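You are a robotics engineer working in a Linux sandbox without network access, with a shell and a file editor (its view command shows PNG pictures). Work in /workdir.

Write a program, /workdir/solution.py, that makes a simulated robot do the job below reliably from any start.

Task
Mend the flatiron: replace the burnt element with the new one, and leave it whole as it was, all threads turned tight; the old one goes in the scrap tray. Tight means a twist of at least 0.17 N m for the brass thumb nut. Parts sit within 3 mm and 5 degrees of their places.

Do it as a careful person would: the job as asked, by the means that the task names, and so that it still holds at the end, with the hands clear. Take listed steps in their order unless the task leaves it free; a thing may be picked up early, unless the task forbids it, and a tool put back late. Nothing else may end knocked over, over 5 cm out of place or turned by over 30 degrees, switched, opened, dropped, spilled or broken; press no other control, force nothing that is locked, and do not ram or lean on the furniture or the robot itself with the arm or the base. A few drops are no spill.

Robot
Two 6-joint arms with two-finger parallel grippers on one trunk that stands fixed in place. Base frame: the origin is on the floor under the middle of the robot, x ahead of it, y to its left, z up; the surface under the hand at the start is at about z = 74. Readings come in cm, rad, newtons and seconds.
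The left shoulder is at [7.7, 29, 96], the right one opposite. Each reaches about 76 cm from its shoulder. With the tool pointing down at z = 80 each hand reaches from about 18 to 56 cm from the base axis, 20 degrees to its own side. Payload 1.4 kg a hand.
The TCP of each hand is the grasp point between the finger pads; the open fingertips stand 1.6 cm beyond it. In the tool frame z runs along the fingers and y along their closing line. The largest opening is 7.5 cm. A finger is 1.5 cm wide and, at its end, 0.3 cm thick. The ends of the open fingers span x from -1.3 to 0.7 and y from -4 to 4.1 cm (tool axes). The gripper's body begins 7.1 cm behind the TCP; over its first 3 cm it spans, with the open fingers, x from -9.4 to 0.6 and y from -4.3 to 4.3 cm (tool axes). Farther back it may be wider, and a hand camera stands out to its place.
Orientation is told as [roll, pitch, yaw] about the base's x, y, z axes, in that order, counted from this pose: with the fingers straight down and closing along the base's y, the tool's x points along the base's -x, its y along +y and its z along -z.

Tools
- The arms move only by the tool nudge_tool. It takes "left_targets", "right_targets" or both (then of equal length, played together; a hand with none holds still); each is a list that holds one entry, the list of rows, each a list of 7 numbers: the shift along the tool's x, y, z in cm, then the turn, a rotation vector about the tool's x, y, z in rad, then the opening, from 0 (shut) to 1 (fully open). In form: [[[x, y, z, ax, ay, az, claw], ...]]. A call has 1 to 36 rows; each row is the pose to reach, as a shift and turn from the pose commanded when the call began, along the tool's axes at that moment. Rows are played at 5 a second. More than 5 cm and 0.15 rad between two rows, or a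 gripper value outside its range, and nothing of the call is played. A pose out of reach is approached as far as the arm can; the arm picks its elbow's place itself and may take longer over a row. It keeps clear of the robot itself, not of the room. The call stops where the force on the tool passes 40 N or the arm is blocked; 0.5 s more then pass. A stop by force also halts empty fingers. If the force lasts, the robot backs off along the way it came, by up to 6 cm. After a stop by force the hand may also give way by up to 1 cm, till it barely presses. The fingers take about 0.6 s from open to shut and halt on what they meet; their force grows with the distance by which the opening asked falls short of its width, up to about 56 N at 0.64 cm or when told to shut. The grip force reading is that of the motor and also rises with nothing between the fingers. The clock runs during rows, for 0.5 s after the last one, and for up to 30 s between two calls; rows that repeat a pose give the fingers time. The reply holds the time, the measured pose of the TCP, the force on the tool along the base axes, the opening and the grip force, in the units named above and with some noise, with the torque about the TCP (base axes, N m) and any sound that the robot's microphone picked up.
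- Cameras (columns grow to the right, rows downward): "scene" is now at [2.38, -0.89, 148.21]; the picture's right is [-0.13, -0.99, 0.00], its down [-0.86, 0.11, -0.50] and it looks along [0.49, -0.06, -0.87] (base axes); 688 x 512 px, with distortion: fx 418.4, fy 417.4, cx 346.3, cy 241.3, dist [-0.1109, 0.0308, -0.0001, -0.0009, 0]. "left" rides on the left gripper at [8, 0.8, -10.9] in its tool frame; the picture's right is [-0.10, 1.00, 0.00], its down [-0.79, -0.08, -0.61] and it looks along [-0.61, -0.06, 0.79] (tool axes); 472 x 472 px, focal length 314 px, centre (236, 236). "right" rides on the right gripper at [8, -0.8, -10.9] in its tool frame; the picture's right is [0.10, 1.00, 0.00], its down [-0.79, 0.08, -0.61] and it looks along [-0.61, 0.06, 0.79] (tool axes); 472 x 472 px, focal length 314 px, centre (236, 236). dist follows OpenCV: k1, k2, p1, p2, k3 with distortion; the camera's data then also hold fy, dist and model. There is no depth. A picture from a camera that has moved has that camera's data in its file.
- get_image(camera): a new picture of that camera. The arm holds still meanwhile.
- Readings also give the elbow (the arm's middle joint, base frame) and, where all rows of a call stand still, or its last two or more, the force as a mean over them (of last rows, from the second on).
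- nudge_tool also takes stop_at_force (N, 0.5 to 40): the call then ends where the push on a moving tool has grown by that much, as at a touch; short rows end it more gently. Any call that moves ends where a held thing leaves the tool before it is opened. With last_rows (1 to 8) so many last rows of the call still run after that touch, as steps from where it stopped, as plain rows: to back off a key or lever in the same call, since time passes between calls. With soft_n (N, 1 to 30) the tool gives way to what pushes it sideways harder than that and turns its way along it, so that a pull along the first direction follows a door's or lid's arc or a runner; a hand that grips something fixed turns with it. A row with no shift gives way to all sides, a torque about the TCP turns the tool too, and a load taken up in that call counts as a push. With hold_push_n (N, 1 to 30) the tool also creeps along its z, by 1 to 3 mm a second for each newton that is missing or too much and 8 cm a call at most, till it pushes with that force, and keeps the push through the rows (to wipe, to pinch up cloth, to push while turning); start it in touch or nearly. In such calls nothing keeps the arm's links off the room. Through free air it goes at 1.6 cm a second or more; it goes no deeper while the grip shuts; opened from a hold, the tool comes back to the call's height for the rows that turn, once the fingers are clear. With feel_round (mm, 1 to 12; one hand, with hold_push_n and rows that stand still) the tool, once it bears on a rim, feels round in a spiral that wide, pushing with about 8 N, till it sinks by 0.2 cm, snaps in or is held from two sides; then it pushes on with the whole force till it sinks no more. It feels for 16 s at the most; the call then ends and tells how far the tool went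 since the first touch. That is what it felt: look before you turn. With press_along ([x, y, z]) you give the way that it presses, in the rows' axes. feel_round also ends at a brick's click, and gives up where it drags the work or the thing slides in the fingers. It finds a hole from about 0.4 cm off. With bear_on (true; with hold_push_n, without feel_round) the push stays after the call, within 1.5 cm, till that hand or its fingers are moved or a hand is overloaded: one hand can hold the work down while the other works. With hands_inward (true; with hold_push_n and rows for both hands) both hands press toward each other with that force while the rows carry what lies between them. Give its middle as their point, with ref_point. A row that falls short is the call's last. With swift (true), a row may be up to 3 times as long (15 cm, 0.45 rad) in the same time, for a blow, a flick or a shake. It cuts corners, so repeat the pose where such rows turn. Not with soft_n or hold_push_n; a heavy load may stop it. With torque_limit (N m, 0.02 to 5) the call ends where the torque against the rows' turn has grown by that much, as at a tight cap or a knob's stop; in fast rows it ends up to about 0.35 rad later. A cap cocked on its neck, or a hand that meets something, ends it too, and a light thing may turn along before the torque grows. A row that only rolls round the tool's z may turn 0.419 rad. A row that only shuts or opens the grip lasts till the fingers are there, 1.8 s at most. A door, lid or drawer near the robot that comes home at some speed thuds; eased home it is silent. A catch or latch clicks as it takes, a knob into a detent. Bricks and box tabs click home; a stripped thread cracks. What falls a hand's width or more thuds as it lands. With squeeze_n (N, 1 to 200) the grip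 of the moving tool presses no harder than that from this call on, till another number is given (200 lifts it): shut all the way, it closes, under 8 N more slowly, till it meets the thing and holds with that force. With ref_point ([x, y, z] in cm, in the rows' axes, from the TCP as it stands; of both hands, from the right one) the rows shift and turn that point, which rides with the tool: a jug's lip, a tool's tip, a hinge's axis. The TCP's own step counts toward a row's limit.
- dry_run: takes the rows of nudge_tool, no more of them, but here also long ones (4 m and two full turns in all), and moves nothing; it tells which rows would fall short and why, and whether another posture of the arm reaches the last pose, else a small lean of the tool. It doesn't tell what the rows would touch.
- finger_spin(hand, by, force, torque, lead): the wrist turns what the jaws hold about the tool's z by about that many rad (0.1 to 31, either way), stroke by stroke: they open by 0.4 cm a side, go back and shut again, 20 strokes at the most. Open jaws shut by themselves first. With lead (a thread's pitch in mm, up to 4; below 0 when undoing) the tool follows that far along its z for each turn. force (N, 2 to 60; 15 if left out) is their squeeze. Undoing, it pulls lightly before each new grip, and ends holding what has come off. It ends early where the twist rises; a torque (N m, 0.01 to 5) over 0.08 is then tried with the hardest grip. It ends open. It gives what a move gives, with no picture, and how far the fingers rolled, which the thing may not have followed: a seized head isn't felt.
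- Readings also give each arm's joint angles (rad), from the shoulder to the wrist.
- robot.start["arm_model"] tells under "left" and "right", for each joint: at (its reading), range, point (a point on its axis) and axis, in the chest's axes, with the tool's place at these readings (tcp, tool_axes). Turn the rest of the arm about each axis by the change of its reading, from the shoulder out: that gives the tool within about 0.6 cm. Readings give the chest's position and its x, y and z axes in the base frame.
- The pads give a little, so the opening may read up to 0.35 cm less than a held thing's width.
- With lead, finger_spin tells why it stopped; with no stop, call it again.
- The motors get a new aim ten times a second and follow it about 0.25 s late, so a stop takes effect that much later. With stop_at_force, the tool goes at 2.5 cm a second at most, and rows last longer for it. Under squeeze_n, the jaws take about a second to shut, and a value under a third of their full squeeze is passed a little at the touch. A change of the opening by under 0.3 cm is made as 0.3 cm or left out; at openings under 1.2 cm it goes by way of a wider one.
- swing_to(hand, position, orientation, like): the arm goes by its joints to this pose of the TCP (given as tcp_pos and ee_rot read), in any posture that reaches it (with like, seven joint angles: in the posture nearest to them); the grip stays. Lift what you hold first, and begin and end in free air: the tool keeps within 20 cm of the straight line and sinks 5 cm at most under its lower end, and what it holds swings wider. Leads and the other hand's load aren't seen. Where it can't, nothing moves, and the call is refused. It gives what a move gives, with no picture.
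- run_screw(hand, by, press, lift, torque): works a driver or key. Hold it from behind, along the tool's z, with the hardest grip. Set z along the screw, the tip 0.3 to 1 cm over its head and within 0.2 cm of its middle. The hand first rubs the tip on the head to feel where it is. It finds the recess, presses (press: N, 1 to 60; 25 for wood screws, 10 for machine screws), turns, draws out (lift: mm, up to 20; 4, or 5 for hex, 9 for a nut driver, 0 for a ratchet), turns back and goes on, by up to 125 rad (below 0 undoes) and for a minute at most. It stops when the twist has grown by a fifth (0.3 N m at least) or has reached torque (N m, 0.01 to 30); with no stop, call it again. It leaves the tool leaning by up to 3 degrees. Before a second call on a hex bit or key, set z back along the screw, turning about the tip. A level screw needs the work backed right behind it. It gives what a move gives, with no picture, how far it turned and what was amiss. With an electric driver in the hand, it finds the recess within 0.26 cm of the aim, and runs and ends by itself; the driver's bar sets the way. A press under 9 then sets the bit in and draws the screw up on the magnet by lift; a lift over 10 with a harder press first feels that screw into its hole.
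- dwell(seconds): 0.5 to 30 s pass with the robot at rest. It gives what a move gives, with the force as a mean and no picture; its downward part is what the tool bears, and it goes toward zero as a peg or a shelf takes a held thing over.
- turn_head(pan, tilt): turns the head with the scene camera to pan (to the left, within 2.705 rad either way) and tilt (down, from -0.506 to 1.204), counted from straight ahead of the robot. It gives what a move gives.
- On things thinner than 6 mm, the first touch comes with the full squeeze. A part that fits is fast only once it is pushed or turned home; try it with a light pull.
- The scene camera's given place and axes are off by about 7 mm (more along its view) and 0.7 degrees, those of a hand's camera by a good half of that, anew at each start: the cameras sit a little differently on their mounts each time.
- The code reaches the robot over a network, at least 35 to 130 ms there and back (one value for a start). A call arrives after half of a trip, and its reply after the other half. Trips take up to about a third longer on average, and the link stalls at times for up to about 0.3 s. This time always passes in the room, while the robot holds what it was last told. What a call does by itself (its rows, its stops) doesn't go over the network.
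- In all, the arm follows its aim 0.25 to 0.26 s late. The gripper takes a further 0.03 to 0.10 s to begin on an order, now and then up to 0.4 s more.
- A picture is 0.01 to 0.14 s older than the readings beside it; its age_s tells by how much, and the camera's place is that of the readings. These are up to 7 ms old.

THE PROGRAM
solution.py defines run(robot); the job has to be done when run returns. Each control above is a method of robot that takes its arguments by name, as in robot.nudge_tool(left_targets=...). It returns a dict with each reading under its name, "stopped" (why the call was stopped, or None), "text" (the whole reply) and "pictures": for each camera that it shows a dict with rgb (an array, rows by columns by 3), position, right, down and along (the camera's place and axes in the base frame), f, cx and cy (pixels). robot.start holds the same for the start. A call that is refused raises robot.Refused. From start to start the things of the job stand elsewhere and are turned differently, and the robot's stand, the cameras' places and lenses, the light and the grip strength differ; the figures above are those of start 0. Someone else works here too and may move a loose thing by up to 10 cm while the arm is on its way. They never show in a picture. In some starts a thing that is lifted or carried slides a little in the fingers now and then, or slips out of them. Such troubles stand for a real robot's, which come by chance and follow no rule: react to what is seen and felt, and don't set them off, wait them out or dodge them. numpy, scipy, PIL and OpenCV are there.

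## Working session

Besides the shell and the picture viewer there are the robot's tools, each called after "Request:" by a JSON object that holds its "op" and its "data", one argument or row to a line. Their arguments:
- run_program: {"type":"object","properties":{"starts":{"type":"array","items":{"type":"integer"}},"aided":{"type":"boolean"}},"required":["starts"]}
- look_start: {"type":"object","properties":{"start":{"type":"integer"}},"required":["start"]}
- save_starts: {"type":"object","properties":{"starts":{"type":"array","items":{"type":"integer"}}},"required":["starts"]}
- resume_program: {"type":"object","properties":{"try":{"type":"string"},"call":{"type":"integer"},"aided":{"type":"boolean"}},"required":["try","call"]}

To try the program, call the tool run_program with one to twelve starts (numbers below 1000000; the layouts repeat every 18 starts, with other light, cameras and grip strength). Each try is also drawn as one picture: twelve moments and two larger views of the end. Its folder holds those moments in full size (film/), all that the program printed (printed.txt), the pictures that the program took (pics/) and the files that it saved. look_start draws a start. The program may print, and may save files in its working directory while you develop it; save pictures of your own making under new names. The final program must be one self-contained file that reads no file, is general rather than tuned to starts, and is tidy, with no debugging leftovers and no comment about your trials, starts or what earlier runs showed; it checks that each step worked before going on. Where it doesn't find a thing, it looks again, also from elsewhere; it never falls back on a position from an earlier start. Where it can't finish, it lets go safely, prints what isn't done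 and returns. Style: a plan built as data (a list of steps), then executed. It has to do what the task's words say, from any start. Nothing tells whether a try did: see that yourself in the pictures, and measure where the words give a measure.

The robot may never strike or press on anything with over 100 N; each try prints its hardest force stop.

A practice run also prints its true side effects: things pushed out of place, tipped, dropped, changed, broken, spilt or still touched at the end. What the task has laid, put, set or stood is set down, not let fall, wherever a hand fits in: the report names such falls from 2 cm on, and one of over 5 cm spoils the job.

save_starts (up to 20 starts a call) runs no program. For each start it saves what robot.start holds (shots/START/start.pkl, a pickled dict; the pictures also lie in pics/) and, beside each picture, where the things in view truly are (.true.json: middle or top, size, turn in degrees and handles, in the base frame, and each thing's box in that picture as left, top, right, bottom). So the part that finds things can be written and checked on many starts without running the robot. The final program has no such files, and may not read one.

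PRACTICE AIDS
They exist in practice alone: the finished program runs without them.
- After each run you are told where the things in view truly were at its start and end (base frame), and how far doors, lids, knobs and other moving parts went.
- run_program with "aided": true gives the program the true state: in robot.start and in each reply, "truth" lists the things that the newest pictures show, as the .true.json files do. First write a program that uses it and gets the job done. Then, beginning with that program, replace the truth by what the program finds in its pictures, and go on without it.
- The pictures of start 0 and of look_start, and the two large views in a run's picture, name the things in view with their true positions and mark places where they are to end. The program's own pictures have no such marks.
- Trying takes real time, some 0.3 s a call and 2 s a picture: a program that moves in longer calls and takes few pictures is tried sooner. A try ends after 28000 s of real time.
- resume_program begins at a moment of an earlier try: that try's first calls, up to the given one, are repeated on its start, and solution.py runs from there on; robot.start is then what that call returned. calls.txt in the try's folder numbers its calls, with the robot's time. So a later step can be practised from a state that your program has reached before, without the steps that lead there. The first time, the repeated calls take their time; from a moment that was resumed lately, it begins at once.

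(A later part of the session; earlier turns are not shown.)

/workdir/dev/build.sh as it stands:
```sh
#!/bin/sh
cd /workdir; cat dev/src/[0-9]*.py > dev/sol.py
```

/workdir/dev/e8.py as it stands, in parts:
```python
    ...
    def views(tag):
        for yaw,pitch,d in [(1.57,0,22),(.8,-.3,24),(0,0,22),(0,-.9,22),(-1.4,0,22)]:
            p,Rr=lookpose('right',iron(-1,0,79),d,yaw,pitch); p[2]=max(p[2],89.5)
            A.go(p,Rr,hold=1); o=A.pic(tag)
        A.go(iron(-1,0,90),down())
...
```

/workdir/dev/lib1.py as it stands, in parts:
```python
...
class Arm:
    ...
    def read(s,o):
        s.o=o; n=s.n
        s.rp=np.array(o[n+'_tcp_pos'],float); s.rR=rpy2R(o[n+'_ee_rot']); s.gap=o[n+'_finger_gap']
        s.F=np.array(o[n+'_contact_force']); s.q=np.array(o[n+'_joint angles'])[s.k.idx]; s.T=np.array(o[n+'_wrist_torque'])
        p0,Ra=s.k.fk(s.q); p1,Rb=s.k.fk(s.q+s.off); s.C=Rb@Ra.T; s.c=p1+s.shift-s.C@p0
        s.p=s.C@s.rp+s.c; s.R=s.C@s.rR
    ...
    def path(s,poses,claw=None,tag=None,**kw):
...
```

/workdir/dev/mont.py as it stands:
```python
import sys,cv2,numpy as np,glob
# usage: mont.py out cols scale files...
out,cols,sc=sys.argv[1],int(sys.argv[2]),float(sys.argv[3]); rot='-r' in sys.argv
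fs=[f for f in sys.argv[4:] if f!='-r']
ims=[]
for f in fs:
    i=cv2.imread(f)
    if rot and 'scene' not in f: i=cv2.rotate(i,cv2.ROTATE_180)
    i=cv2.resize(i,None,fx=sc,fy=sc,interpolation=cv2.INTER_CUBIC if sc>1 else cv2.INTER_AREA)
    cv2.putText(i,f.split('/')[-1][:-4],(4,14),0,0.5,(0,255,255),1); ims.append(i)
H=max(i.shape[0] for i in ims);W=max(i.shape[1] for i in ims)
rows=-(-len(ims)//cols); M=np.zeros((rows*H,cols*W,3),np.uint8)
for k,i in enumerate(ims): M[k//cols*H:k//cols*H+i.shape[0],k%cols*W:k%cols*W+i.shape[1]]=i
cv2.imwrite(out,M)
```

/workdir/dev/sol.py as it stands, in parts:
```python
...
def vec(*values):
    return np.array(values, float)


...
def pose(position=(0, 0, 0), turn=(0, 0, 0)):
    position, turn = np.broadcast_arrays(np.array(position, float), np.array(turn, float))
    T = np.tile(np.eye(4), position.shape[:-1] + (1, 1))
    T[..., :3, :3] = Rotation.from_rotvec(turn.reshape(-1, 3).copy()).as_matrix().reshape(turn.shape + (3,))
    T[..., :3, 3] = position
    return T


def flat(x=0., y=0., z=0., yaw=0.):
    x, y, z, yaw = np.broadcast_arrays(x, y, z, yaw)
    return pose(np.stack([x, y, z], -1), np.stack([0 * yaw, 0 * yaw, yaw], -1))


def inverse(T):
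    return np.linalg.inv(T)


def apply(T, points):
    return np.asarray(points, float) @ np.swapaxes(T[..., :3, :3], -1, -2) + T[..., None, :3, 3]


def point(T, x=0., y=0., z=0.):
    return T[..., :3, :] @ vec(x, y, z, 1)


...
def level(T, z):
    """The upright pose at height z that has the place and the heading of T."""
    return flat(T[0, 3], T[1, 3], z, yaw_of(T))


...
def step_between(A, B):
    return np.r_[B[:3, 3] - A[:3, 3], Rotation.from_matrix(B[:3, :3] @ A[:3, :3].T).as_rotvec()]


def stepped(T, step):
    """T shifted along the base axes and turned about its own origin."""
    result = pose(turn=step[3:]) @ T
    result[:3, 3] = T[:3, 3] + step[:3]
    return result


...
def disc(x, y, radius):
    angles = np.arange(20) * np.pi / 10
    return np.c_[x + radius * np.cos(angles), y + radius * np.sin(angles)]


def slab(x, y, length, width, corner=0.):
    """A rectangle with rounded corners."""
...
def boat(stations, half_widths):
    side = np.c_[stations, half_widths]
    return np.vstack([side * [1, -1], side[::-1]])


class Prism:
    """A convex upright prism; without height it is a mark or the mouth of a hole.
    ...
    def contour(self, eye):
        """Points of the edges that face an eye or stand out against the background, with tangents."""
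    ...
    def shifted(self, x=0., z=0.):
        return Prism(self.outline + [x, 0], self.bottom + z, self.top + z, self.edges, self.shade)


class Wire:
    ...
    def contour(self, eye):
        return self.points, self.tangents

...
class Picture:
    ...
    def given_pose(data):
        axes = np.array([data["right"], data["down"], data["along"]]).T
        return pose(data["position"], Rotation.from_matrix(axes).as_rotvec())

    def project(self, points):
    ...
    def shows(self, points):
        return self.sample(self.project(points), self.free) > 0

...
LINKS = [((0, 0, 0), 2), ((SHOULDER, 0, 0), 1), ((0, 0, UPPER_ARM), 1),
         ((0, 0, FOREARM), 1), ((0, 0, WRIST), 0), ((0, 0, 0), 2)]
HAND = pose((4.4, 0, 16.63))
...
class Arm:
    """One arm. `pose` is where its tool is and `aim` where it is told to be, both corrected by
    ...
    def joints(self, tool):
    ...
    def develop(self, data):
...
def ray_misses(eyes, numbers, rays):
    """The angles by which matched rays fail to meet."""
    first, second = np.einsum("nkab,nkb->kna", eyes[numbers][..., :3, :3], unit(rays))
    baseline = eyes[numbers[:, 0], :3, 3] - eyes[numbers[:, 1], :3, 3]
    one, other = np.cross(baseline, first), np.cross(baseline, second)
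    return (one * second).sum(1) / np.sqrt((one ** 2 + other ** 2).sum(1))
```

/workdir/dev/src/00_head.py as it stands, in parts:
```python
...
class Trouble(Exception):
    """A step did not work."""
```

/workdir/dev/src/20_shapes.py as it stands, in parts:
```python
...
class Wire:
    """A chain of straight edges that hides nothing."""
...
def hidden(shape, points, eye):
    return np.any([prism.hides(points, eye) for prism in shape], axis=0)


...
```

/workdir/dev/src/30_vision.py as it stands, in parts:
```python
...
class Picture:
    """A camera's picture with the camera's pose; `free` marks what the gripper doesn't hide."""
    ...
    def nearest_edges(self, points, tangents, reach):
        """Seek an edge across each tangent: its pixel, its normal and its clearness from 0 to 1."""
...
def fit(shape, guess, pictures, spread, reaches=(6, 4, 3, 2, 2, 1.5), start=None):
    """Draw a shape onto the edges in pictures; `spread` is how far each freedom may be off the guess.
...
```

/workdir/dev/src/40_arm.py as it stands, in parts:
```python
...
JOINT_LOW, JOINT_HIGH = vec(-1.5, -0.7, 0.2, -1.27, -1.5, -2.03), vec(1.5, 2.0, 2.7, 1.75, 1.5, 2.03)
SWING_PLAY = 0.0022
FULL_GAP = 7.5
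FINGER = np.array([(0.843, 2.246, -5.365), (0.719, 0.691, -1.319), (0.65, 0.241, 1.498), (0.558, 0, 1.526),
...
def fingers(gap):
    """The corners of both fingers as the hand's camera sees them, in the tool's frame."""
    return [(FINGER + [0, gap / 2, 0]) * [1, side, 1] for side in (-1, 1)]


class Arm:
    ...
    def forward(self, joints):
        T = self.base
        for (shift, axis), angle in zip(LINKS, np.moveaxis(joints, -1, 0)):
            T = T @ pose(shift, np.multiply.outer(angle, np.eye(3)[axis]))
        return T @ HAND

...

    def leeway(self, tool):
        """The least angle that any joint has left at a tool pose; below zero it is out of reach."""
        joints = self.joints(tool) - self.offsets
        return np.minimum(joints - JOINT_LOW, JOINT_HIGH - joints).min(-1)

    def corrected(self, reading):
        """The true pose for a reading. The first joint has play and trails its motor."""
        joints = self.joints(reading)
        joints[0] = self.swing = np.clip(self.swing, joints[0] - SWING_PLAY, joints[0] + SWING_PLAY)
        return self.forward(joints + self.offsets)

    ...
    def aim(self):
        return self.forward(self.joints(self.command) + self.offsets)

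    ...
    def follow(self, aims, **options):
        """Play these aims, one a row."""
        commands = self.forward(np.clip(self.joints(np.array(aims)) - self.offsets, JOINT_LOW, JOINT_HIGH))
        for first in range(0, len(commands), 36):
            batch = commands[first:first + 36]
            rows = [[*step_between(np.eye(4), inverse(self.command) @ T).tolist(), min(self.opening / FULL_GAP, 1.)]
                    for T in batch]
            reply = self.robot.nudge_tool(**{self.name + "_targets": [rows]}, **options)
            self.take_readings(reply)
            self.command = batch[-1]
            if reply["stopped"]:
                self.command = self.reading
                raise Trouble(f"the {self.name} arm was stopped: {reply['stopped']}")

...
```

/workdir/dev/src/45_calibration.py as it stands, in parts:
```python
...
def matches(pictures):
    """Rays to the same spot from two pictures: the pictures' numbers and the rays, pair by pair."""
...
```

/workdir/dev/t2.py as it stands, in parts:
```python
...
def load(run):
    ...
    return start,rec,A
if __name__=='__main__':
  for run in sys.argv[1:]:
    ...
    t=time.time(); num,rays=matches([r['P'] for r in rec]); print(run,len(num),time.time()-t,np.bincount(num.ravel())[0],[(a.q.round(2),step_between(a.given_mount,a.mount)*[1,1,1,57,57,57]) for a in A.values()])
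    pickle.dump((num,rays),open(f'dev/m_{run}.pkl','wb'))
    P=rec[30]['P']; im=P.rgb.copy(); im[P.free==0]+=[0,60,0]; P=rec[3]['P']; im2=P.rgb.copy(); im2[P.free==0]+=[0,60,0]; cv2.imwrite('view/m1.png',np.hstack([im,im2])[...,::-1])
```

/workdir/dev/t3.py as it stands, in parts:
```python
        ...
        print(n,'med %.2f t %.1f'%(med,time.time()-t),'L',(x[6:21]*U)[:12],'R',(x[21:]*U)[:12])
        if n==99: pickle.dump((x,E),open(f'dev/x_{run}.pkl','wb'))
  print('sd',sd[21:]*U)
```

```bash
cd /workdir; cat > dev/t4.py <<'E'
from t2 import *
def frames(a,q,dl=None):
    T=a.base; F=[]
    for k,((shift,axis),angle) in enumerate(zip(LINKS,q.T)):
        T=T@pose(np.array(shift)+(0 if dl is None else dl[k]),np.multiply.outer(angle,np.eye(3)[axis])); F.append(T)
    return F,T@HAND
def tau(a,q):
    F,T=frames(a,q); P=[f[:,:3,3] for f in F]
    ms=[(1,1.4,(P[1]+P[2])/2),(2,1.0,(P[2]+P[3])/2),(3,0.45,(P[3]+P[4])/2),(4,0.4,point(F[5],0,0,3.5)),(5,0.7,point(T,-4,0,-9))]
    return np.array([sum(m*9.81*(np.cross((c-P[j])/100,[0,0,-1])*F[j][:,:3,LINKS[j][1]]).sum(1) for l,m,c in ms if l>=j) for j in range(6)]).T
G=dict(off=[.025]*3+[.045]*3,mt=[.1]*3,mr=[.004]*3,bt=[1]*3,br=[.02]*2,sag=[.01]*2+[.03]*3,hand=[1]*3,links=[.5]*4,lat=[.5],back=[.003]*6,f=[.01]*3,fric=[.003]*6)
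def solve(rec,A,num,rays,on,sub=6000,x0=None):
    k=max(1,len(num)//sub); num=num[::k]; rays=rays[::k]
    arms=list(A.values()); idx=[[i for i,r in enumerate(rec) if r['arm']==a.name] for a in arms]
    Q=[a.joints(np.array([rec[i]['P'].tool for i in ii])) for a,ii in zip(arms,idx)]
    TA=[tau(a,q) for a,q in zip(arms,Q)]; D=[np.sign(np.diff(q,axis=0,prepend=q[:1])) for q in Q]
    which=np.array([('scene','left','right').index(r['arm']) for r in rec])[num]
    def split(y):
        o={k:np.zeros(len(v)) for k,v in G.items()}; i=0
        for k in on: o[k]=y[i:i+len(G[k])]; i+=len(G[k])
        return o
    def miss(x):
        E=np.zeros((len(rec),4,4)); E[0]=stepped(rec[0]['P'].given,x[:6]); f=[np.zeros(3)]
        for a,ii,q,y,ta,d in zip(arms,idx,Q,x[6:].reshape(2,-1),TA,D):
            o=split(y); dl=np.zeros((6,3)); dl[1,0]=o['links'][0]; dl[2:5,2]=o['links'][1:]; dl[1,1]=o['lat'][0]
            T=frames(a,q+o['off']+np.r_[0,o['sag']]*(ta-ta.mean(0))-o['back']*d+o['fric']*np.tanh(ta/.05)*[0,0,0,1,1,1],dl)[1]
            E[ii]=a.base@pose(o['bt'],np.r_[o['br'],0])@inverse(a.base)@T@stepped(a.mount,np.r_[o['mt']+o['hand'],o['mr']]); f.append(o['f'])
        return ray_misses(E,num,rays+np.array(f)[which])
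    sig=np.r_[[.7]*3,[.012]*3,np.tile(np.concatenate([G[k] for k in on]),2)]
    x=np.zeros(len(sig))
    if x0 is not None: x[:6]=x0[:6]; x[6:].reshape(2,-1)[:,:12]=x0[6:].reshape(2,-1)[:,:12]; x/=sig
    for sc in(.002,.0015):
        def res(x):
            e=miss(x*sig)/sc
            return np.r_[np.arctan(e)*np.sqrt(1500/len(e)),x]
        s=least_squares(res,x,max_nfev=8); x=s.x
    x=x*sig
    return x,[split(y) for y in x[6:].reshape(2,-1)],np.median(np.abs(miss(x)))*314
if __name__=='__main__':
  runs=['016_start%d'%i for i in(18,19,21,29,31,33)]; D=[]
  for run in runs:
    start,rec,A=load(run); D.append((rec[:-1],A,*pickle.load(open(f'dev/m_{run}.pkl','rb')),pickle.load(open(f'dev/x_{run}.pkl','rb'))[0]))
  for arg in sys.argv[1:]:
    ex=[e for e in arg.split(',') if e in G]
    R=[solve(*d[:4],['off','mt','mr']+ex,x0=d[4]) for d in D]
    print(ex,np.array([r[2] for r in R]))
    for k in ex+(['off'] if 'v' in arg else []):
        v=np.array([o[k] for r in R for o in r[1]])*(57.3 if k in('br','sag','back','off','fric') else 100 if k=='f' else 1); print('   ',k,v.mean(0),'sd',v.std(0))
E
python3 dev/t4.py none bt br sag hand links,lat back f fric
```

```text
[] [0.3  0.31 0.34 0.41 0.34 0.37]
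['bt'] [0.3  0.3  0.3  0.39 0.32 0.36]
    bt [ 0.31 -0.   -0.1 ] sd [0.67 0.46 0.34]
['br'] [0.3  0.3  0.3  0.39 0.33 0.37]
    br [ 0.13 -0.01] sd [0.57 0.37]
['sag'] [0.3  0.28 0.3  0.36 0.29 0.35]
    sag [ 0.04 -0.01  0.42  0.89  0.65] sd [0.02 0.22 0.28 0.48 0.69]
['hand'] [0.3  0.3  0.33 0.39 0.34 0.36]
    hand [-0.03 -0.01 -0.46] sd [0.11 0.08 0.19]
['links', 'lat'] [0.29 0.28 0.3  0.38 0.31 0.34]
    links [ 0.02 -0.24 -0.18 -0.28] sd [0.26 0.13 0.17 0.19]
    lat [-0.04] sd [0.12]
['back'] [0.27 0.29 0.3  0.34 0.3  0.33]
    back [0.01 0.02 0.01 0.02 0.05 0.06] sd [0.03 0.03 0.03 0.03 0.04 0.05]
['f'] [0.3  0.3  0.33 0.39 0.34 0.37]
    f [-0.14  0.15 -0.6 ] sd [0.19 0.34 0.35]
['fric'] [0.3  0.31 0.32 0.39 0.31 0.36]
    fric [ 0.    0.   -0.    0.06  0.07  0.1 ] sd [0.   0.   0.   0.04 0.06 0.12]
```

```bash
cd /workdir; python3 dev/t4.py bt,br,sag,back,f,links,lat,fric,v sag,back,v; cat > dev/t5.py <<'E'
from t2 import *
import scipy.sparse as sp
for run in sys.argv[1:]:
    start,rec,A=load(run); rec=rec[:-1]; num,rays=pickle.load(open(f'dev/m_{run}.pkl','rb')); x,E0=pickle.load(open(f'dev/x_{run}.pkl','rb'))
    num=num[::2]; rays=rays[::2]; N=len(rec); y=np.zeros((N,6)); sig=np.r_[[.2]*3,[.005]*3]
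    for it in range(8):
        E=E0@pose(y[:,:3],y[:,3:]); e=ray_misses(E,num,rays); J=np.zeros((len(e),2,6))
        for k in range(6):
            d=np.eye(6)[k]*1e-5; E2=np.concatenate([E,E@pose(d[:3],d[3:])])
            for s in(0,1): J[:,s,k]=(ray_misses(E2,num+N*np.eye(2,dtype=int)[s],rays)-e)/1e-5
        w=1/np.sqrt(1+(e/.001)**2)/.002
        M=sp.csr_matrix(((J*w[:,None,None]).ravel(),(np.repeat(np.arange(len(e)),12),(num[:,:,None]*6+np.arange(6)).ravel())),shape=(len(e),6*N))
        y-=np.linalg.solve((M.T@M).toarray()+np.diag(np.tile(1/sig**2,N)),M.T@(e*w)+(y/sig**2).ravel()).reshape(N,6)
    print(run,'free',np.median(np.abs(e))*314,'pose sd',y[1:].std(0)*[1,1,1,57,57,57])
    mv=np.array([step_between(r['reading'],r['P'].given@inverse(A[r['arm']].given_mount)) for r in rec[1:]]); print('  moved',mv.std(0)*[1,1,1,57,57,57],'age',np.mean([r['pic']['age_s'] for r in rec[1:]]))
E
python3 dev/t5.py 016_start{18,19,29,33}
```

```text
['bt', 'br', 'sag', 'back', 'f', 'links', 'lat', 'fric'] [0.24 0.23 0.21 0.26 0.23 0.23]
    bt [ 0.25 -0.   -0.12] sd [0.63 0.27 0.37]
    br [ 0.1  -0.08] sd [0.25 0.35]
    sag [ 0.04 -0.04  0.44  0.49  0.46] sd [0.02 0.19 0.36 0.39 0.43]
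    back [ 0.01  0.03  0.   -0.    0.05  0.05] sd [0.03 0.04 0.04 0.04 0.04 0.04]
    f [-0.01  0.12 -0.08] sd [0.15 0.22 0.23]
    links [ 0.07 -0.03  0.01 -0.1 ] sd [0.26 0.18 0.16 0.28]
    lat [0.01] sd [0.16]
    fric [-0.    0.   -0.   -0.02  0.06  0.09] sd [0.   0.   0.   0.16 0.06 0.08]
    off [ 0.01  0.8  -0.28  1.87 -0.72  1.19] sd [0.66 0.61 0.77 2.59 1.86 2.23]
['sag', 'back'] [0.26 0.24 0.25 0.29 0.26 0.27]
    sag [0.05 0.01 0.45 0.92 0.71] sd [0.03 0.21 0.38 0.44 0.67]
    back [0.   0.03 0.01 0.01 0.04 0.05] sd [0.02 0.03 0.03 0.03 0.04 0.03]
    off [ 0.34  0.79 -0.32  2.07 -0.71  1.22] sd [1.59 0.42 0.45 2.64 1.82 2.18]
016_start18 free 0.13180962202288976 pose sd [0.07 0.06 0.06 0.12 0.12 0.09]
  moved [0.03 0.04 0.02 0.04 0.04 0.05] age 0.02973333333333334
016_start19 free 0.15420440601195057 pose sd [0.06 0.07 0.08 0.12 0.1  0.13]
  moved [0.05 0.05 0.03 0.06 0.06 0.07] age 0.03255555555555556
016_start29 free 0.15626105133340903 pose sd [0.09 0.08 0.07 0.15 0.13 0.16]
  moved [0.05 0.04 0.03 0.05 0.05 0.06] age 0.10406666666666667
016_start33 free 0.14707929434854497 pose sd [0.12 0.08 0.1  0.15 0.18 0.2 ]
  moved [0.06 0.06 0.03 0.07 0.06 0.05] age 0.03406666666666666
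```

```bash
cd /workdir; python3 - <<'E'
p='dev/src/40_arm.py'; s=open(p).read()
s=s.replace('''SWING_PLAY = 0.0022
''','''SWING_PLAY, PITCH_FLEX, LEAN_FLEX = 0.0022, 0.012, 0.011
''')
s=s.replace('''    def leeway(self, tool):
        """The least angle that any joint has left at a tool pose; below zero it is out of reach."""
        joints = self.joints(tool) - self.offsets
        return np.minimum(joints - JOINT_LOW, JOINT_HIGH - joints).min(-1)
''','''    def bend(self, joints):
        """How far the links are off their motors: the offsets, and the hand's weight on the wrist."""
        return (self.offsets + np.multiply.outer(np.sin(joints[..., 1:4].sum(-1)), PITCH_FLEX * np.eye(6)[3])
                - np.multiply.outer(np.sin(joints[..., 4]), LEAN_FLEX * np.eye(6)[4]))

    def motors(self, tool):
        joints = self.joints(tool)
        return joints - self.bend(joints - self.offsets)

    def leeway(self, tool):
        """The least angle that any joint has left at a tool pose; below zero it is out of reach."""
        motors = self.motors(tool)
        return np.minimum(motors - JOINT_LOW, JOINT_HIGH - motors).min(-1)
''')
s=s.replace('''        return self.forward(joints + self.offsets)''','''        return self.forward(joints + self.bend(joints))''')
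s=s.replace('''        return self.forward(self.joints(self.command) + self.offsets)''','''        joints = self.joints(self.command)
        return self.forward(joints + self.bend(joints))''')
s=s.replace("np.clip(self.joints(np.array(aims)) - self.offsets, JOINT_LOW","np.clip(self.motors(np.array(aims)), JOINT_LOW")
open(p,'w').write(s)
E
cat >> dev/src/45_calibration.py <<'E'


def mount_from_fingers(arm, pictures):
    """The pose of a hand's camera on its tool. In the mean of many pictures only the fingers are sharp."""
    mean = Picture({**arm.robot.start["pictures"][arm.name], "rgb": np.mean([p.rgb for p in pictures], 0)}, arm.mount)
    shift, share, _ = fit([Wire(finger[:7]) for finger in fingers(arm.gap)], np.eye(4), [mean],
                          [0.6] * 3 + [0.008] * 3, (30, 20, 15, 10, 6, 4, 3, 2))
    if share < 0.8:
        raise Trouble(f"the {arm.name} camera doesn't show the fingers")
    return inverse(shift) @ arm.mount


def calibrate(scene, views):
    """Set the offsets of the arms' joints so that all pictures agree; gives the scene camera's error."""
    numbers, rays = matches([scene] + [picture for pictures in views.values() for picture in pictures])
    if len(rays) < 500:
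        raise Trouble("the pictures have too little in common")
    numbers, rays = (column[::1 + len(rays) // 8000] for column in (numbers, rays))
    motors = {arm: arm.motors(np.array([picture.tool for picture in views[arm]])) for arm in views}
    mounts = {arm: arm.mount for arm in views}
    spread = np.r_[[0.7] * 3, [0.012] * 3, np.tile([0.025] * 3 + [0.045] * 3 + [0.05] * 3 + [0.004] * 3, len(views))]

    def misses(unknowns):
        values = unknowns * spread
        eyes = [scene.given @ pose(values[:3], values[3:6])]
        for arm, own in zip(views, values[6:].reshape(-1, 12)):
            arm.offsets, arm.mount = own[:6], pose(own[6:9], own[9:]) @ mounts[arm]
            eyes.extend(arm.forward(motors[arm] + arm.bend(motors[arm])) @ arm.mount)
        return ray_misses(np.array(eyes), numbers, rays)

    best = np.zeros(len(spread))
    for scale in (0.05, 0.01, 0.003, 0.0015):
        best = least_squares(lambda x: np.r_[np.arctan(misses(x) / scale) * np.sqrt(600 / len(rays)), x],
                             best, max_nfev=10).x
    if np.median(np.abs(misses(best))) > 0.003:
        raise Trouble("the pictures don't agree")
    return pose(*(best * spread)[:6].reshape(2, 3))
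E
sh dev/build.sh; cat > dev/t6.py <<'E'
from t2 import *
for run in sys.argv[1:]:
    start,rec,A=load(run); t=time.time()
    for r in rec:
        if r['arm']!='scene': r['m']=A[r['arm']].motors(r['P'].tool)
    err=calibrate(rec[0]['P'],{a:[r['P'] for r in rec if r['arm']==n and r['tag'][:3]=='cal' and int(r['tag'][3:])<12] for n,a in A.items()})
    for r in rec:
        if r['arm']=='scene': r['P'].eye=r['P'].given@err
        else: a=A[r['arm']]; r['P'].tool=a.forward(r['m']+a.bend(r['m'])); r['P'].eye=r['P'].tool@a.mount
    print(run,round(time.time()-t),[np.degrees(a.offsets) for a in A.values()],step_between(np.eye(4),err)*[1,1,1,57,57,57])
    T={t['name']:t for t in start['truth']+rec[0]['truth']}
    pickle.dump((T,[(r['arm'],r['tag'],r['P']) for r in rec]),open(f'dev/pics_{run}.pkl','wb'))
E
python3 dev/t6.py 016_start{18,19,21,29,31,33}; python3 - <<'E'
import cv2,numpy as np,pickle
r=pickle.load(open('runs/003_start0/rec.pkl','rb')); r=r[1] if isinstance(r,tuple) else r
for i,x in enumerate(r): cv2.imwrite('view/s/c%02d.png'%i,x['pic']['rgb'][:340,:,::-1])
E
python3 dev/mont.py view/m1.png 5 0.7 view/s/c??.png
```

```text
016_start18 15 [array([ 0.43,  1.52, -0.11,  2.4 , -1.78,  3.99]), array([ 1.73,  1.59, -0.16, -0.21,  1.35, -0.42])] [-0.27  0.72 -0.47 -0.8  -0.12 -1.09]
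016_start19 10 [array([ 1.79,  2.37, -1.76,  5.67,  0.29,  5.2 ]), array([ 0.28,  1.18, -0.17, -0.21, -3.92, -0.7 ])] [-0.67  0.66  0.04 -0.8  -0.75 -1.14]
016_start21 11 [array([-3.09,  0.89, -0.09, -1.62, -3.54,  0.68]), array([-2.43,  2.  , -1.07,  4.37, -0.87, -1.  ])] [ 0.65  0.32 -0.42 -0.34  0.96  0.53]
016_start29 17 [array([ 1.09,  1.48, -0.47, -1.4 ,  0.6 , -0.01]), array([-0.51,  1.38, -0.68, -2.37, -1.83,  0.35])] [ 0.3  -0.43  0.56  0.32  0.13  0.3 ]
016_start31 14 [array([ 0.85,  1.83, -1.  ,  3.06,  2.59,  4.91]), array([-0.32,  1.1 ,  0.25,  1.88, -0.07, -0.78])] [ 0.15  0.41  0.03 -0.49  0.21 -0.27]
016_start33 14 [array([ 2.89,  1.7 , -0.41,  5.42,  0.54, -0.69]), array([ 1.29,  1.32, -0.35,  0.24, -1.35,  2.38])] [-0.26  0.08 -0.22 -0.08 -0.18 -1.07]
```

View /workdir/view/m1.png

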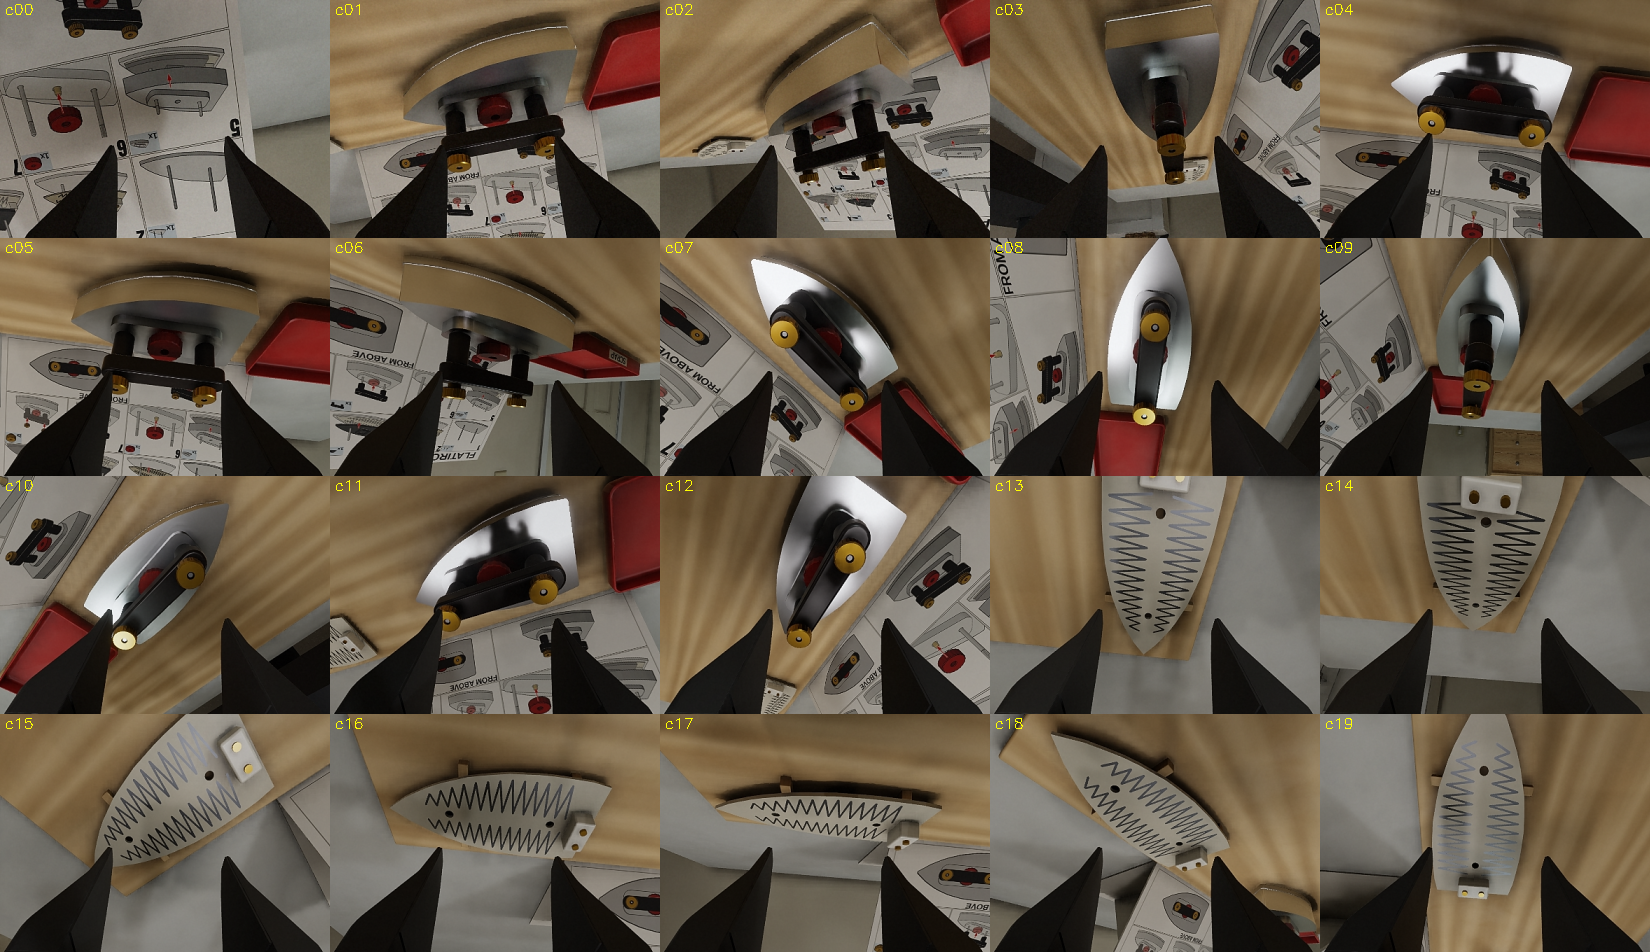

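```bash
cd /workdir; python3 - <<'E'
p='dev/src/45_calibration.py'; s=open(p).read()
s=s.replace('''    mounts = {arm: arm.mount for arm in views}
    spread = np.r_[[0.7] * 3, [0.012] * 3, np.tile([0.025] * 3 + [0.045] * 3 + [0.05] * 3 + [0.004] * 3, len(views))]
''','''    mounts, bases = {arm: arm.mount for arm in views}, {arm: arm.base for arm in views}
    spread = np.repeat([0.7, 0.012] + [0.02, 0.045, 0.05, 0.004, 0.7] * len(views), 3)
''')
s=s.replace('''values[6:].reshape(-1, 12)):
            arm.offsets, arm.mount = own[:6], pose(own[6:9], own[9:]) @ mounts[arm]
''','''values[6:].reshape(-1, 15)):
            arm.offsets = own[:6]
            arm.mount, arm.base = pose(own[6:9], own[9:12]) @ mounts[arm], pose(own[12:]) @ bases[arm]
''')
open(p,'w').write(s)
E
sh dev/build.sh; python3 dev/t6.py 016_start{18,19,21,29,31,33}
cat > dev/vis.py <<'E'
import sys,pickle,time; sys.path.insert(0,'dev')
from sol import *
np.set_printoptions(precision=2,suppress=True,linewidth=200)
def draw(P,items,s=3,crop=True,size=None,gam=.7):
    im=cv2.resize((255*(P.rgb/255)**gam).astype(np.uint8)[...,::-1],None,fx=s,fy=s,interpolation=cv2.INTER_CUBIC); U=[]
    for shape,T in items:
        p=contour(shape,point(inverse(T)@P.eye))[0]; p=apply(T,p); u=(P.project(p[P.shows(p)])+.5)*s-.5; U.append(u)
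        for a in u: cv2.circle(im,tuple((a*16).astype(int)),14,(0,255,0),-1,cv2.LINE_AA,4)
    U=np.vstack(U)
    if crop and len(U):
        a=np.maximum(U.min(0)-20,0).astype(int); b=(U.max(0)+20).astype(int); im=im[a[1]:b[1],a[0]:b[0]]
    return im
def sheet(ims,out,W=1900):
    rows=[[]]
    for i in ims:
        if sum(j.shape[1] for j in rows[-1])+i.shape[1]>W and rows[-1]: rows.append([])
        rows[-1].append(i[:,:W])
    M=[]
    for r in rows:
        h=max(i.shape[0] for i in r); m=np.hstack([np.pad(i,((0,h-i.shape[0]),(0,0),(0,0))) for i in r]); M.append(np.pad(m,((0,0),(0,W-m.shape[1]),(0,0))))
    cv2.imwrite(out,np.vstack(M))
def old(run):
    out=[]
    for r in pickle.load(open(f'runs/{run}_start0/rec.pkl','rb')):
        class a: pass
        a.pose=np.eye(4); a.pose[:3,:3]=r['R']; a.pose[:3,3]=r['p']; a.gap=r['gap']
        d=dict(rgb=r['rgb'],f=313.6,cx=236,cy=236,position=r['tc'],right=r['Rc'][:,0],down=r['Rc'][:,1],along=r['Rc'][:,2])
        a.mount=inverse(a.pose)@Picture.given_pose(d); P=Arm.develop(a,d); P.truth={t['name']:t for t in r['truth'] or []}; P.tag=r['tag']; out.append(P)
    return out
def tp(t,z=74.9,dx=0): return flat(*t['centre'][:2],z,np.radians(t['yaw']))@flat(-dx)
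E
cat > dev/dims.py <<'E'
from vis import *
F,Rr=3.7,-5.7
D=dict(sx=[-10.2,-7.5,-4.5,-1.2,2,5,7.8,10.2],sw=[4.8,5.2,5.35,5.1,4.5,3.45,2.0,.2],stud=[.25,.28,.2,9.8],
 ex=[-9.4,-7.5,-4.5,-1.2,2,5,7.5,9.2],ew=[4.1,4.4,4.55,4.35,3.75,2.7,1.35,.1],blk=[-8.2,1.7,3.4,1.7,.9,.35,1.9],eh=[.35],
 px=[-6.9,-4.5,-1.2,2,5,7.5,9.0],pw=[4.35,4.5,4.3,3.7,2.65,1.3,.1],pock=[3.6,2.8,2.0,1.0,2.2,.35],ph=[.35],
 cx=[-10.15,-9.9,-7.5,-4.5,-1.2,2,5,7.8,10.15],cw=[4.5,4.8,5.15,5.3,5.05,4.45,3.4,1.95,.2],cov=[3.6,-1.1,13,4.6,1.4,.35,.5],
 han=[-1.2,13.5,2.6,3.7,5.1,1.2,.58],knob=[1.97,.45],nut=[1.22,.6,.3,.7],tray=[21.5,12.5,.7,2.8],board=[82,32])
def build(D):
    S={}
    s=D['stud']
    S['sole']=[Prism(boat(D['sx'],D['sw']),0,.8,'far near')]+[p for x in(F,Rr) for p in(Prism(disc(x,0,s[0]),.8,9.8,'sides'),Prism(disc(x,0,s[1]),9.8,11.9,'sides'),Prism(disc(x,0,s[2]),11.9,12,'far near'))]
    b=D['blk']; holes=lambda r,z:[Prism(disc(x,0,r),z,z) for x in(F,Rr)]
    S['elem']=[Prism(boat(D['ex'],D['ew']),0,.3,'far foot'),Prism(slab(b[0],0,b[1],b[2],.2),.3,b[3],'far near')]+[Prism(disc(b[0],k*b[4],b[5]),b[3],b[6],'far near') for k in(-1,1)]+holes(D['eh'][0],.3)
    p=D['pock']
    S['plate']=[Prism(boat(D['px'],D['pw']),0,.8,'far foot'),Prism(slab(-1,0,p[0],p[0]),.8,1.6,'foot'),Prism(slab(-1,0,p[1],p[1],.2),1.6,p[2],'far foot'),Prism(disc(-1,0,p[3]),p[2],p[4],'far foot'),Prism(disc(-1,0,p[5]),p[4],5.1,'far sides')]+holes(D['ph'][0],.8)
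    c=D['cov']
    S['cover']=[Prism(boat(D['cx'],D['cw']),0,c[0],'far near'),Prism(slab(c[1],0,c[2],c[3],c[4]),c[0],4.6,'far near')]+holes(c[5],4.6)+[Prism(disc(-1,0,c[6]),4.6,4.6)]
    h=D['han']
    S['handle']=[Prism(slab(h[0],0,h[1],h[2],h[2]/2-.01),h[3],h[4],'far foot')]+[Prism(disc(x,0,h[5]),0,h[3],'foot sides') for x in(F,Rr)]+holes(h[6],5.2)
    S['knob']=[Prism(disc(0,0,D['knob'][0]),0,1.3,'far foot'),Prism(disc(0,0,D['knob'][1]),1.3,1.3)]
    n=D['nut']; S['nut']=[Prism(disc(0,0,n[0]),n[1],1.6,'far near foot'),Prism(disc(0,0,n[2]),1.6,1.6)]
    t=D['tray']; S['tray']=[Prism(slab(0,0,*t[:3]),0,t[3],'far foot')]
    S['board']=[Prism(slab(0,0,*D['board']),-.9,0,'far near')]
    sh=lambda n,x,z:[p.shifted(x,z) for p in S[n]]
    S['stack']=[Prism(S['elem'][0].outline,0,.3,'')]+S['elem'][1:4]+sh('plate',0,.3)
    S['open']=S['sole']+sh('stack',0,.8)
    S['covered']=[Prism(S['sole'][0].outline,0,.8,'')]+S['sole'][1:]+sh('cover',0,.8)
    S['knobbed']=S['covered']+sh('knob',-1,5.4); S['handled']=S['knobbed']+sh('handle',0,5.4)
    S['iron']=S['handled']+sh('nut',F,10.6)+sh('nut',Rr,10.6)
    return S
def views():
    V=[]; S=build(D); I=flat(37.95,-17.45,74.9,np.radians(-91.2))
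    for s in(18,19,21,29,31,33):
        T,P=pickle.load(open(f'dev/pics_016_start{s}.pkl','rb'))
        for n,k,z,dx in(('iron','soleplate',74.9,0),('elem','new element',75.7,-.1),('tray','scrap tray',74.9,0)):
            ps=[p for a,t,p in P if t==k]; G=tp(T[k],z,dx)
            R=[fit(S[n],flat(x,y,-.7)@G,ps,[2,2,1,.01,.01,.05],(12,8,6,4,3,2)) for x in(-1,0,1) for y in(-1,0,1)]
            Tb,q,c=max(R,key=lambda r:r[1]); print(s,n,step_between(G,Tb)*[1,1,1,57,57,57],round(q,2))
            V+=[(n,Tb,p) for p in ps[-3:]]
    R8,R9,R10,R13=old('008'),old('009'),old('010'),old('013')
    for n,R,ids in(('handled',R8,[0,1]),('knobbed',R8,[6,7]),('covered',R8,[12,13]),('open',R8,range(18,24)),('open',R9,[0,1,2]),('sole',R9,[7,8,9,10,11])): V+=[(n,I,R[i]) for i in ids]
    for n,R,g,ids,x,z in(('handle',R8,2,[3,4],0,5.4),('knob',R8,8,[9,10],-1,5.4),('cover',R8,14,[15,16],0,.8),('stack',R9,3,[4,5],0,.8)):
        V+=[(n,R[i].tool@inverse(R[g].tool)@I@flat(x,0,z),R[i]) for i in ids]
    V+=[('nut',level(R13[i].tool,R13[i].tool[2,3]-2),R13[i]) for i in(2,3)]
    return [(n,fit(S[n],T,[p],[.3,.3,.3,.015,.015,.015],(8,6,4,3,2,2))[0],p) for n,T,p in V]
if __name__=='__main__':
    V=views(); pickle.dump(V,open('dev/views.pkl','wb')); S=build(D)
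    print([(i,v[0]) for i,v in enumerate(V)][40:])
E
python3 dev/dims.py
```

```text
016_start18 14 [array([-0.09,  1.73, -0.24,  2.46, -1.8 ,  4.14]), array([ 0.5 ,  1.73, -0.09, -0.29,  1.35, -0.56])] [-0.02  0.57 -0.22 -0.68  0.1  -0.39]
016_start19 9 [array([ 0.49,  1.79, -1.82,  5.87,  0.29,  5.09]), array([-0.41,  1.21, -0.09, -0.29, -3.92, -0.69])] [-0.34  0.56 -0.14 -0.68 -0.36 -0.5 ]
016_start21 11 [array([-1.58,  1.42,  0.34, -2.21, -3.49,  0.76]), array([-0.89,  1.49, -1.25,  4.69, -0.9 , -0.86])] [ 0.17  0.26 -0.3  -0.32  0.38 -0.31]
016_start29 14 [array([ 0.75,  1.17, -0.43, -1.4 ,  0.58, -0.21]), array([-0.08,  1.38, -0.7 , -2.36, -1.83,  0.46])] [ 0.2  -0.3   0.24  0.26  0.15  0.17]
016_start31 13 [array([ 0.51,  1.63, -0.97,  3.08,  2.59,  4.79]), array([-0.25,  1.04,  0.26,  1.89, -0.08, -0.73])] [ 0.17  0.34 -0.05 -0.41  0.24 -0.22]
016_start33 13 [array([ 1.13,  1.5 , -0.26,  5.32,  0.57, -0.92]), array([ 0.55,  1.18, -0.3 ,  0.23, -1.35,  2.52])] [ 0.11  0.08 -0.3  -0.14  0.34 -0.41]
18 iron [-0.44  0.29 -0.99  0.19  1.2   0.7 ] 0.66
18 elem [-0.21  0.15 -1.22  0.35 -0.2   0.64] 0.85
18 tray [-0.54  0.26 -1.43  0.43  0.75  1.  ] 0.96
19 iron [-0.85  0.38 -0.3   0.37  0.98  0.96] 0.74
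19 elem [-0.17  0.51 -0.78  0.2  -0.32  0.69] 0.85
19 tray [-0.76  0.43 -0.97 -0.15  0.18  0.47] 0.86
21 iron [-0.41 -0.   -0.77  0.2   0.75 -0.31] 0.73
21 elem [-0.6  -0.21 -1.22  0.38  0.1  -0.29] 0.96
21 tray [-0.02 -0.09 -1.38  0.63  0.65  0.03] 0.93
29 iron [ 0.58  0.44 -0.74  0.47  0.79  0.54] 0.73
29 elem [ 1.07  0.55 -1.04  1.29  0.26  1.13] 0.91
29 tray [ 0.71  0.36 -1.53 -0.1   1.55  0.42] 0.91
31 iron [-1.12 -0.31 -0.49  0.22  0.79  0.16] 0.68
31 elem [-1.06 -0.43 -0.58  0.09 -0.36 -0.58] 0.82
31 tray [-0.9  -0.31 -1.17 -0.33  0.18 -0.56] 0.98
33 iron [-1.13  0.77 -0.8   0.7   1.03  0.16] 0.62
33 elem [-0.39  0.9  -1.16  0.6  -0.35  0.91] 0.86
33 tray [-0.97  0.7  -1.46 -0.75  2.6  -0.61] 0.82
[(40, 'tray'), (41, 'tray'), (42, 'handled'), (43, 'handled'), (44, 'knobbed'), (45, 'knobbed'), (46, 'covered'), (47, 'covered'), (48, 'open'), (49, 'open'), (50, 'open'), (51, 'open'), (52, 'open'), (53, 'open'), (54, 'open'), (55, 'open'), (56, 'open'), (57, 'sole'), (58, 'sole'), (59, 'sole'), (60, 'sole'), (61, 'sole'), (62, 'handle'), (63, 'handle'), (64, 'knob'), (65, 'knob'), (66, 'cover'), (67, 'cover'), (68, 'stack'), (69, 'stack'), (70, 'nut'), (71, 'nut')]
```

```bash
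cd /workdir; cat > dev/dims2.py <<'E'
from dims import *
V=[list(v) for v in pickle.load(open('dev/views.pkl','rb'))]
keys=[(k,i) for k in D for i in range(len(D[k])) if k!='board']; x0=np.array([D[k][i] for k,i in keys],float)
def un(x):
    E={k:list(v) for k,v in D.items()}
    for (k,i),v in zip(keys,x): E[k][i]=v
    return E
sig=np.array([.03 if (k,i) in[('sx',0),('ex',0),('cx',0),('han',1),('han',0),('tray',0),('tray',1),('knob',0),('nut',0),('sx',7),('ex',7),('cx',8),('px',6)] else .15 for k,i in keys]); x=x0.copy()
for reach in(4,3,2,2):
    S=build(un(x)); SS=[build(un(x+1e-7*e)) for e in np.eye(len(x))]; H=np.diag(1/sig**2); g=-(x-x0)/sig**2; Q={}
    for v in V:
        n,T,P=v; v[1],q,c=fit(S[n],level(T,T[2,3]),[P],[.5,.5,.5,.01,.01,.03],(reach,2,2),start=T); T=v[1]; Q.setdefault(n,[]).append(q)
        eye=point(inverse(T)@P.eye); Js=[];es=[];ws=[]
        for k,pr in enumerate(S[n]):
            p,t=pr.contour(eye)
            if not len(p): continue
            ok=~hidden(S[n],p,eye)&P.shows(apply(T,p))
            if not ok.any(): continue
            ed,ac,cl=P.nearest_edges(apply(T,p[ok]),t[ok]@T[:3,:3].T,reach); f=lambda p,T=T:((ed-P.project(apply(T,p[ok])))*ac).sum(-1); e=f(p)
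            J=np.zeros((len(e),len(x)+6)); J[:,-6:]=((e-f(p,T@pose(*np.split(1e-5*np.eye(6),2,1))))/1e-5).T
            for j,s in enumerate(SS):
                o=s[n][k]
                if o.top==pr.top and o.bottom==pr.bottom and np.array_equal(o.outline,pr.outline): continue
                p2=o.contour(eye)[0]
                if p2.shape==p.shape and np.abs(p2-p).max()<1e-5: J[:,j]=(e-f(p2))/1e-7
            Js.append(J);es.append(e);ws.append(cl/(1+(e/(.3*reach))**2))
        J=np.vstack(Js);e=np.concatenate(es);w=np.concatenate(ws)*(.3 if n=='iron' else 1)
        A=J.T*w@J; b=J.T@(w*e); A[-6:,-6:]+=np.diag(1/vec(.5,.5,.5,.01,.01,.03)**2); K=A[:-6,-6:]@np.linalg.inv(A[-6:,-6:])
        H+=A[:-6,:-6]-K@A[-6:,:-6]; g+=b[:-6]
    x=x+np.linalg.solve(H,g); print({n:np.mean(q).round(2).item() for n,q in Q.items()} if reach==2 else '')
E=un(x)
for k in E: print(k,np.array(E[k]))
pickle.dump((E,V),open('dev/dims.pkl','wb')); S=build(E)
sheet([draw(V[i][2],[(S[V[i][0]],V[i][1])],2) for i in(0,2,3,4,5,42,44,46,48,51,55,59,62,64,66,68,70)],'view/m1.png')
E
python3 dev/dims2.py
```

```text
{'iron': 0.8999999761581421, 'elem': 0.9900000095367432, 'tray': 0.8999999761581421, 'handled': 0.8799999952316284, 'knobbed': 0.8700000047683716, 'covered': 0.8899999856948853, 'open': 0.949999988079071, 'sole': 0.9800000190734863, 'handle': 0.9300000071525574, 'knob': 0.949999988079071, 'cover': 0.8600000143051147, 'stack': 0.8799999952316284, 'nut': 0.25999999046325684}
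{'iron': 0.8999999761581421, 'elem': 0.9900000095367432, 'tray': 0.9200000166893005, 'handled': 0.8799999952316284, 'knobbed': 0.8700000047683716, 'covered': 0.8999999761581421, 'open': 0.949999988079071, 'sole': 0.9800000190734863, 'handle': 0.9200000166893005, 'knob': 0.9399999976158142, 'cover': 0.8500000238418579, 'stack': 0.8899999856948853, 'nut': 0.23999999463558197}
sx [-10.21  -7.7   -4.39  -1.18   2.06   4.99   7.75  10.2 ]
sw [4.81 5.23 5.32 5.11 4.48 3.45 1.95 0.06]
stud [0.29 0.29 0.2  9.8 ]
ex [-9.51 -7.59 -4.48 -1.21  2.01  4.96  7.42  9.19]
ew [ 4.2   4.49  4.59  4.39  3.76  2.68  1.31 -0.05]
blk [-8.21  1.67  3.3   1.83  0.9   0.33  2.  ]
eh [0.32]
px [-7.   -4.48 -1.2   1.98  4.95  7.45  8.96]
pw [4.39 4.49 4.28 3.68 2.57 1.18 0.02]
pock [3.53 2.78 2.22 1.02 2.51 0.38]
ph [0.38]
cx [-10.23  -9.99  -7.59  -4.45  -1.2    2.09   4.99   7.76  10.14]
cw [4.6  4.87 5.24 5.33 5.13 4.49 3.45 1.99 0.15]
cov [ 3.41 -1.07 12.96  4.61  1.51  0.38  0.55]
han [-1.25 13.48  2.56  3.38  4.94  1.13  0.59]
knob [1.99 0.46]
nut [1.19 0.43 0.32 0.7 ]
tray [21.55 12.44  0.75  2.78]
board [82 32]
```

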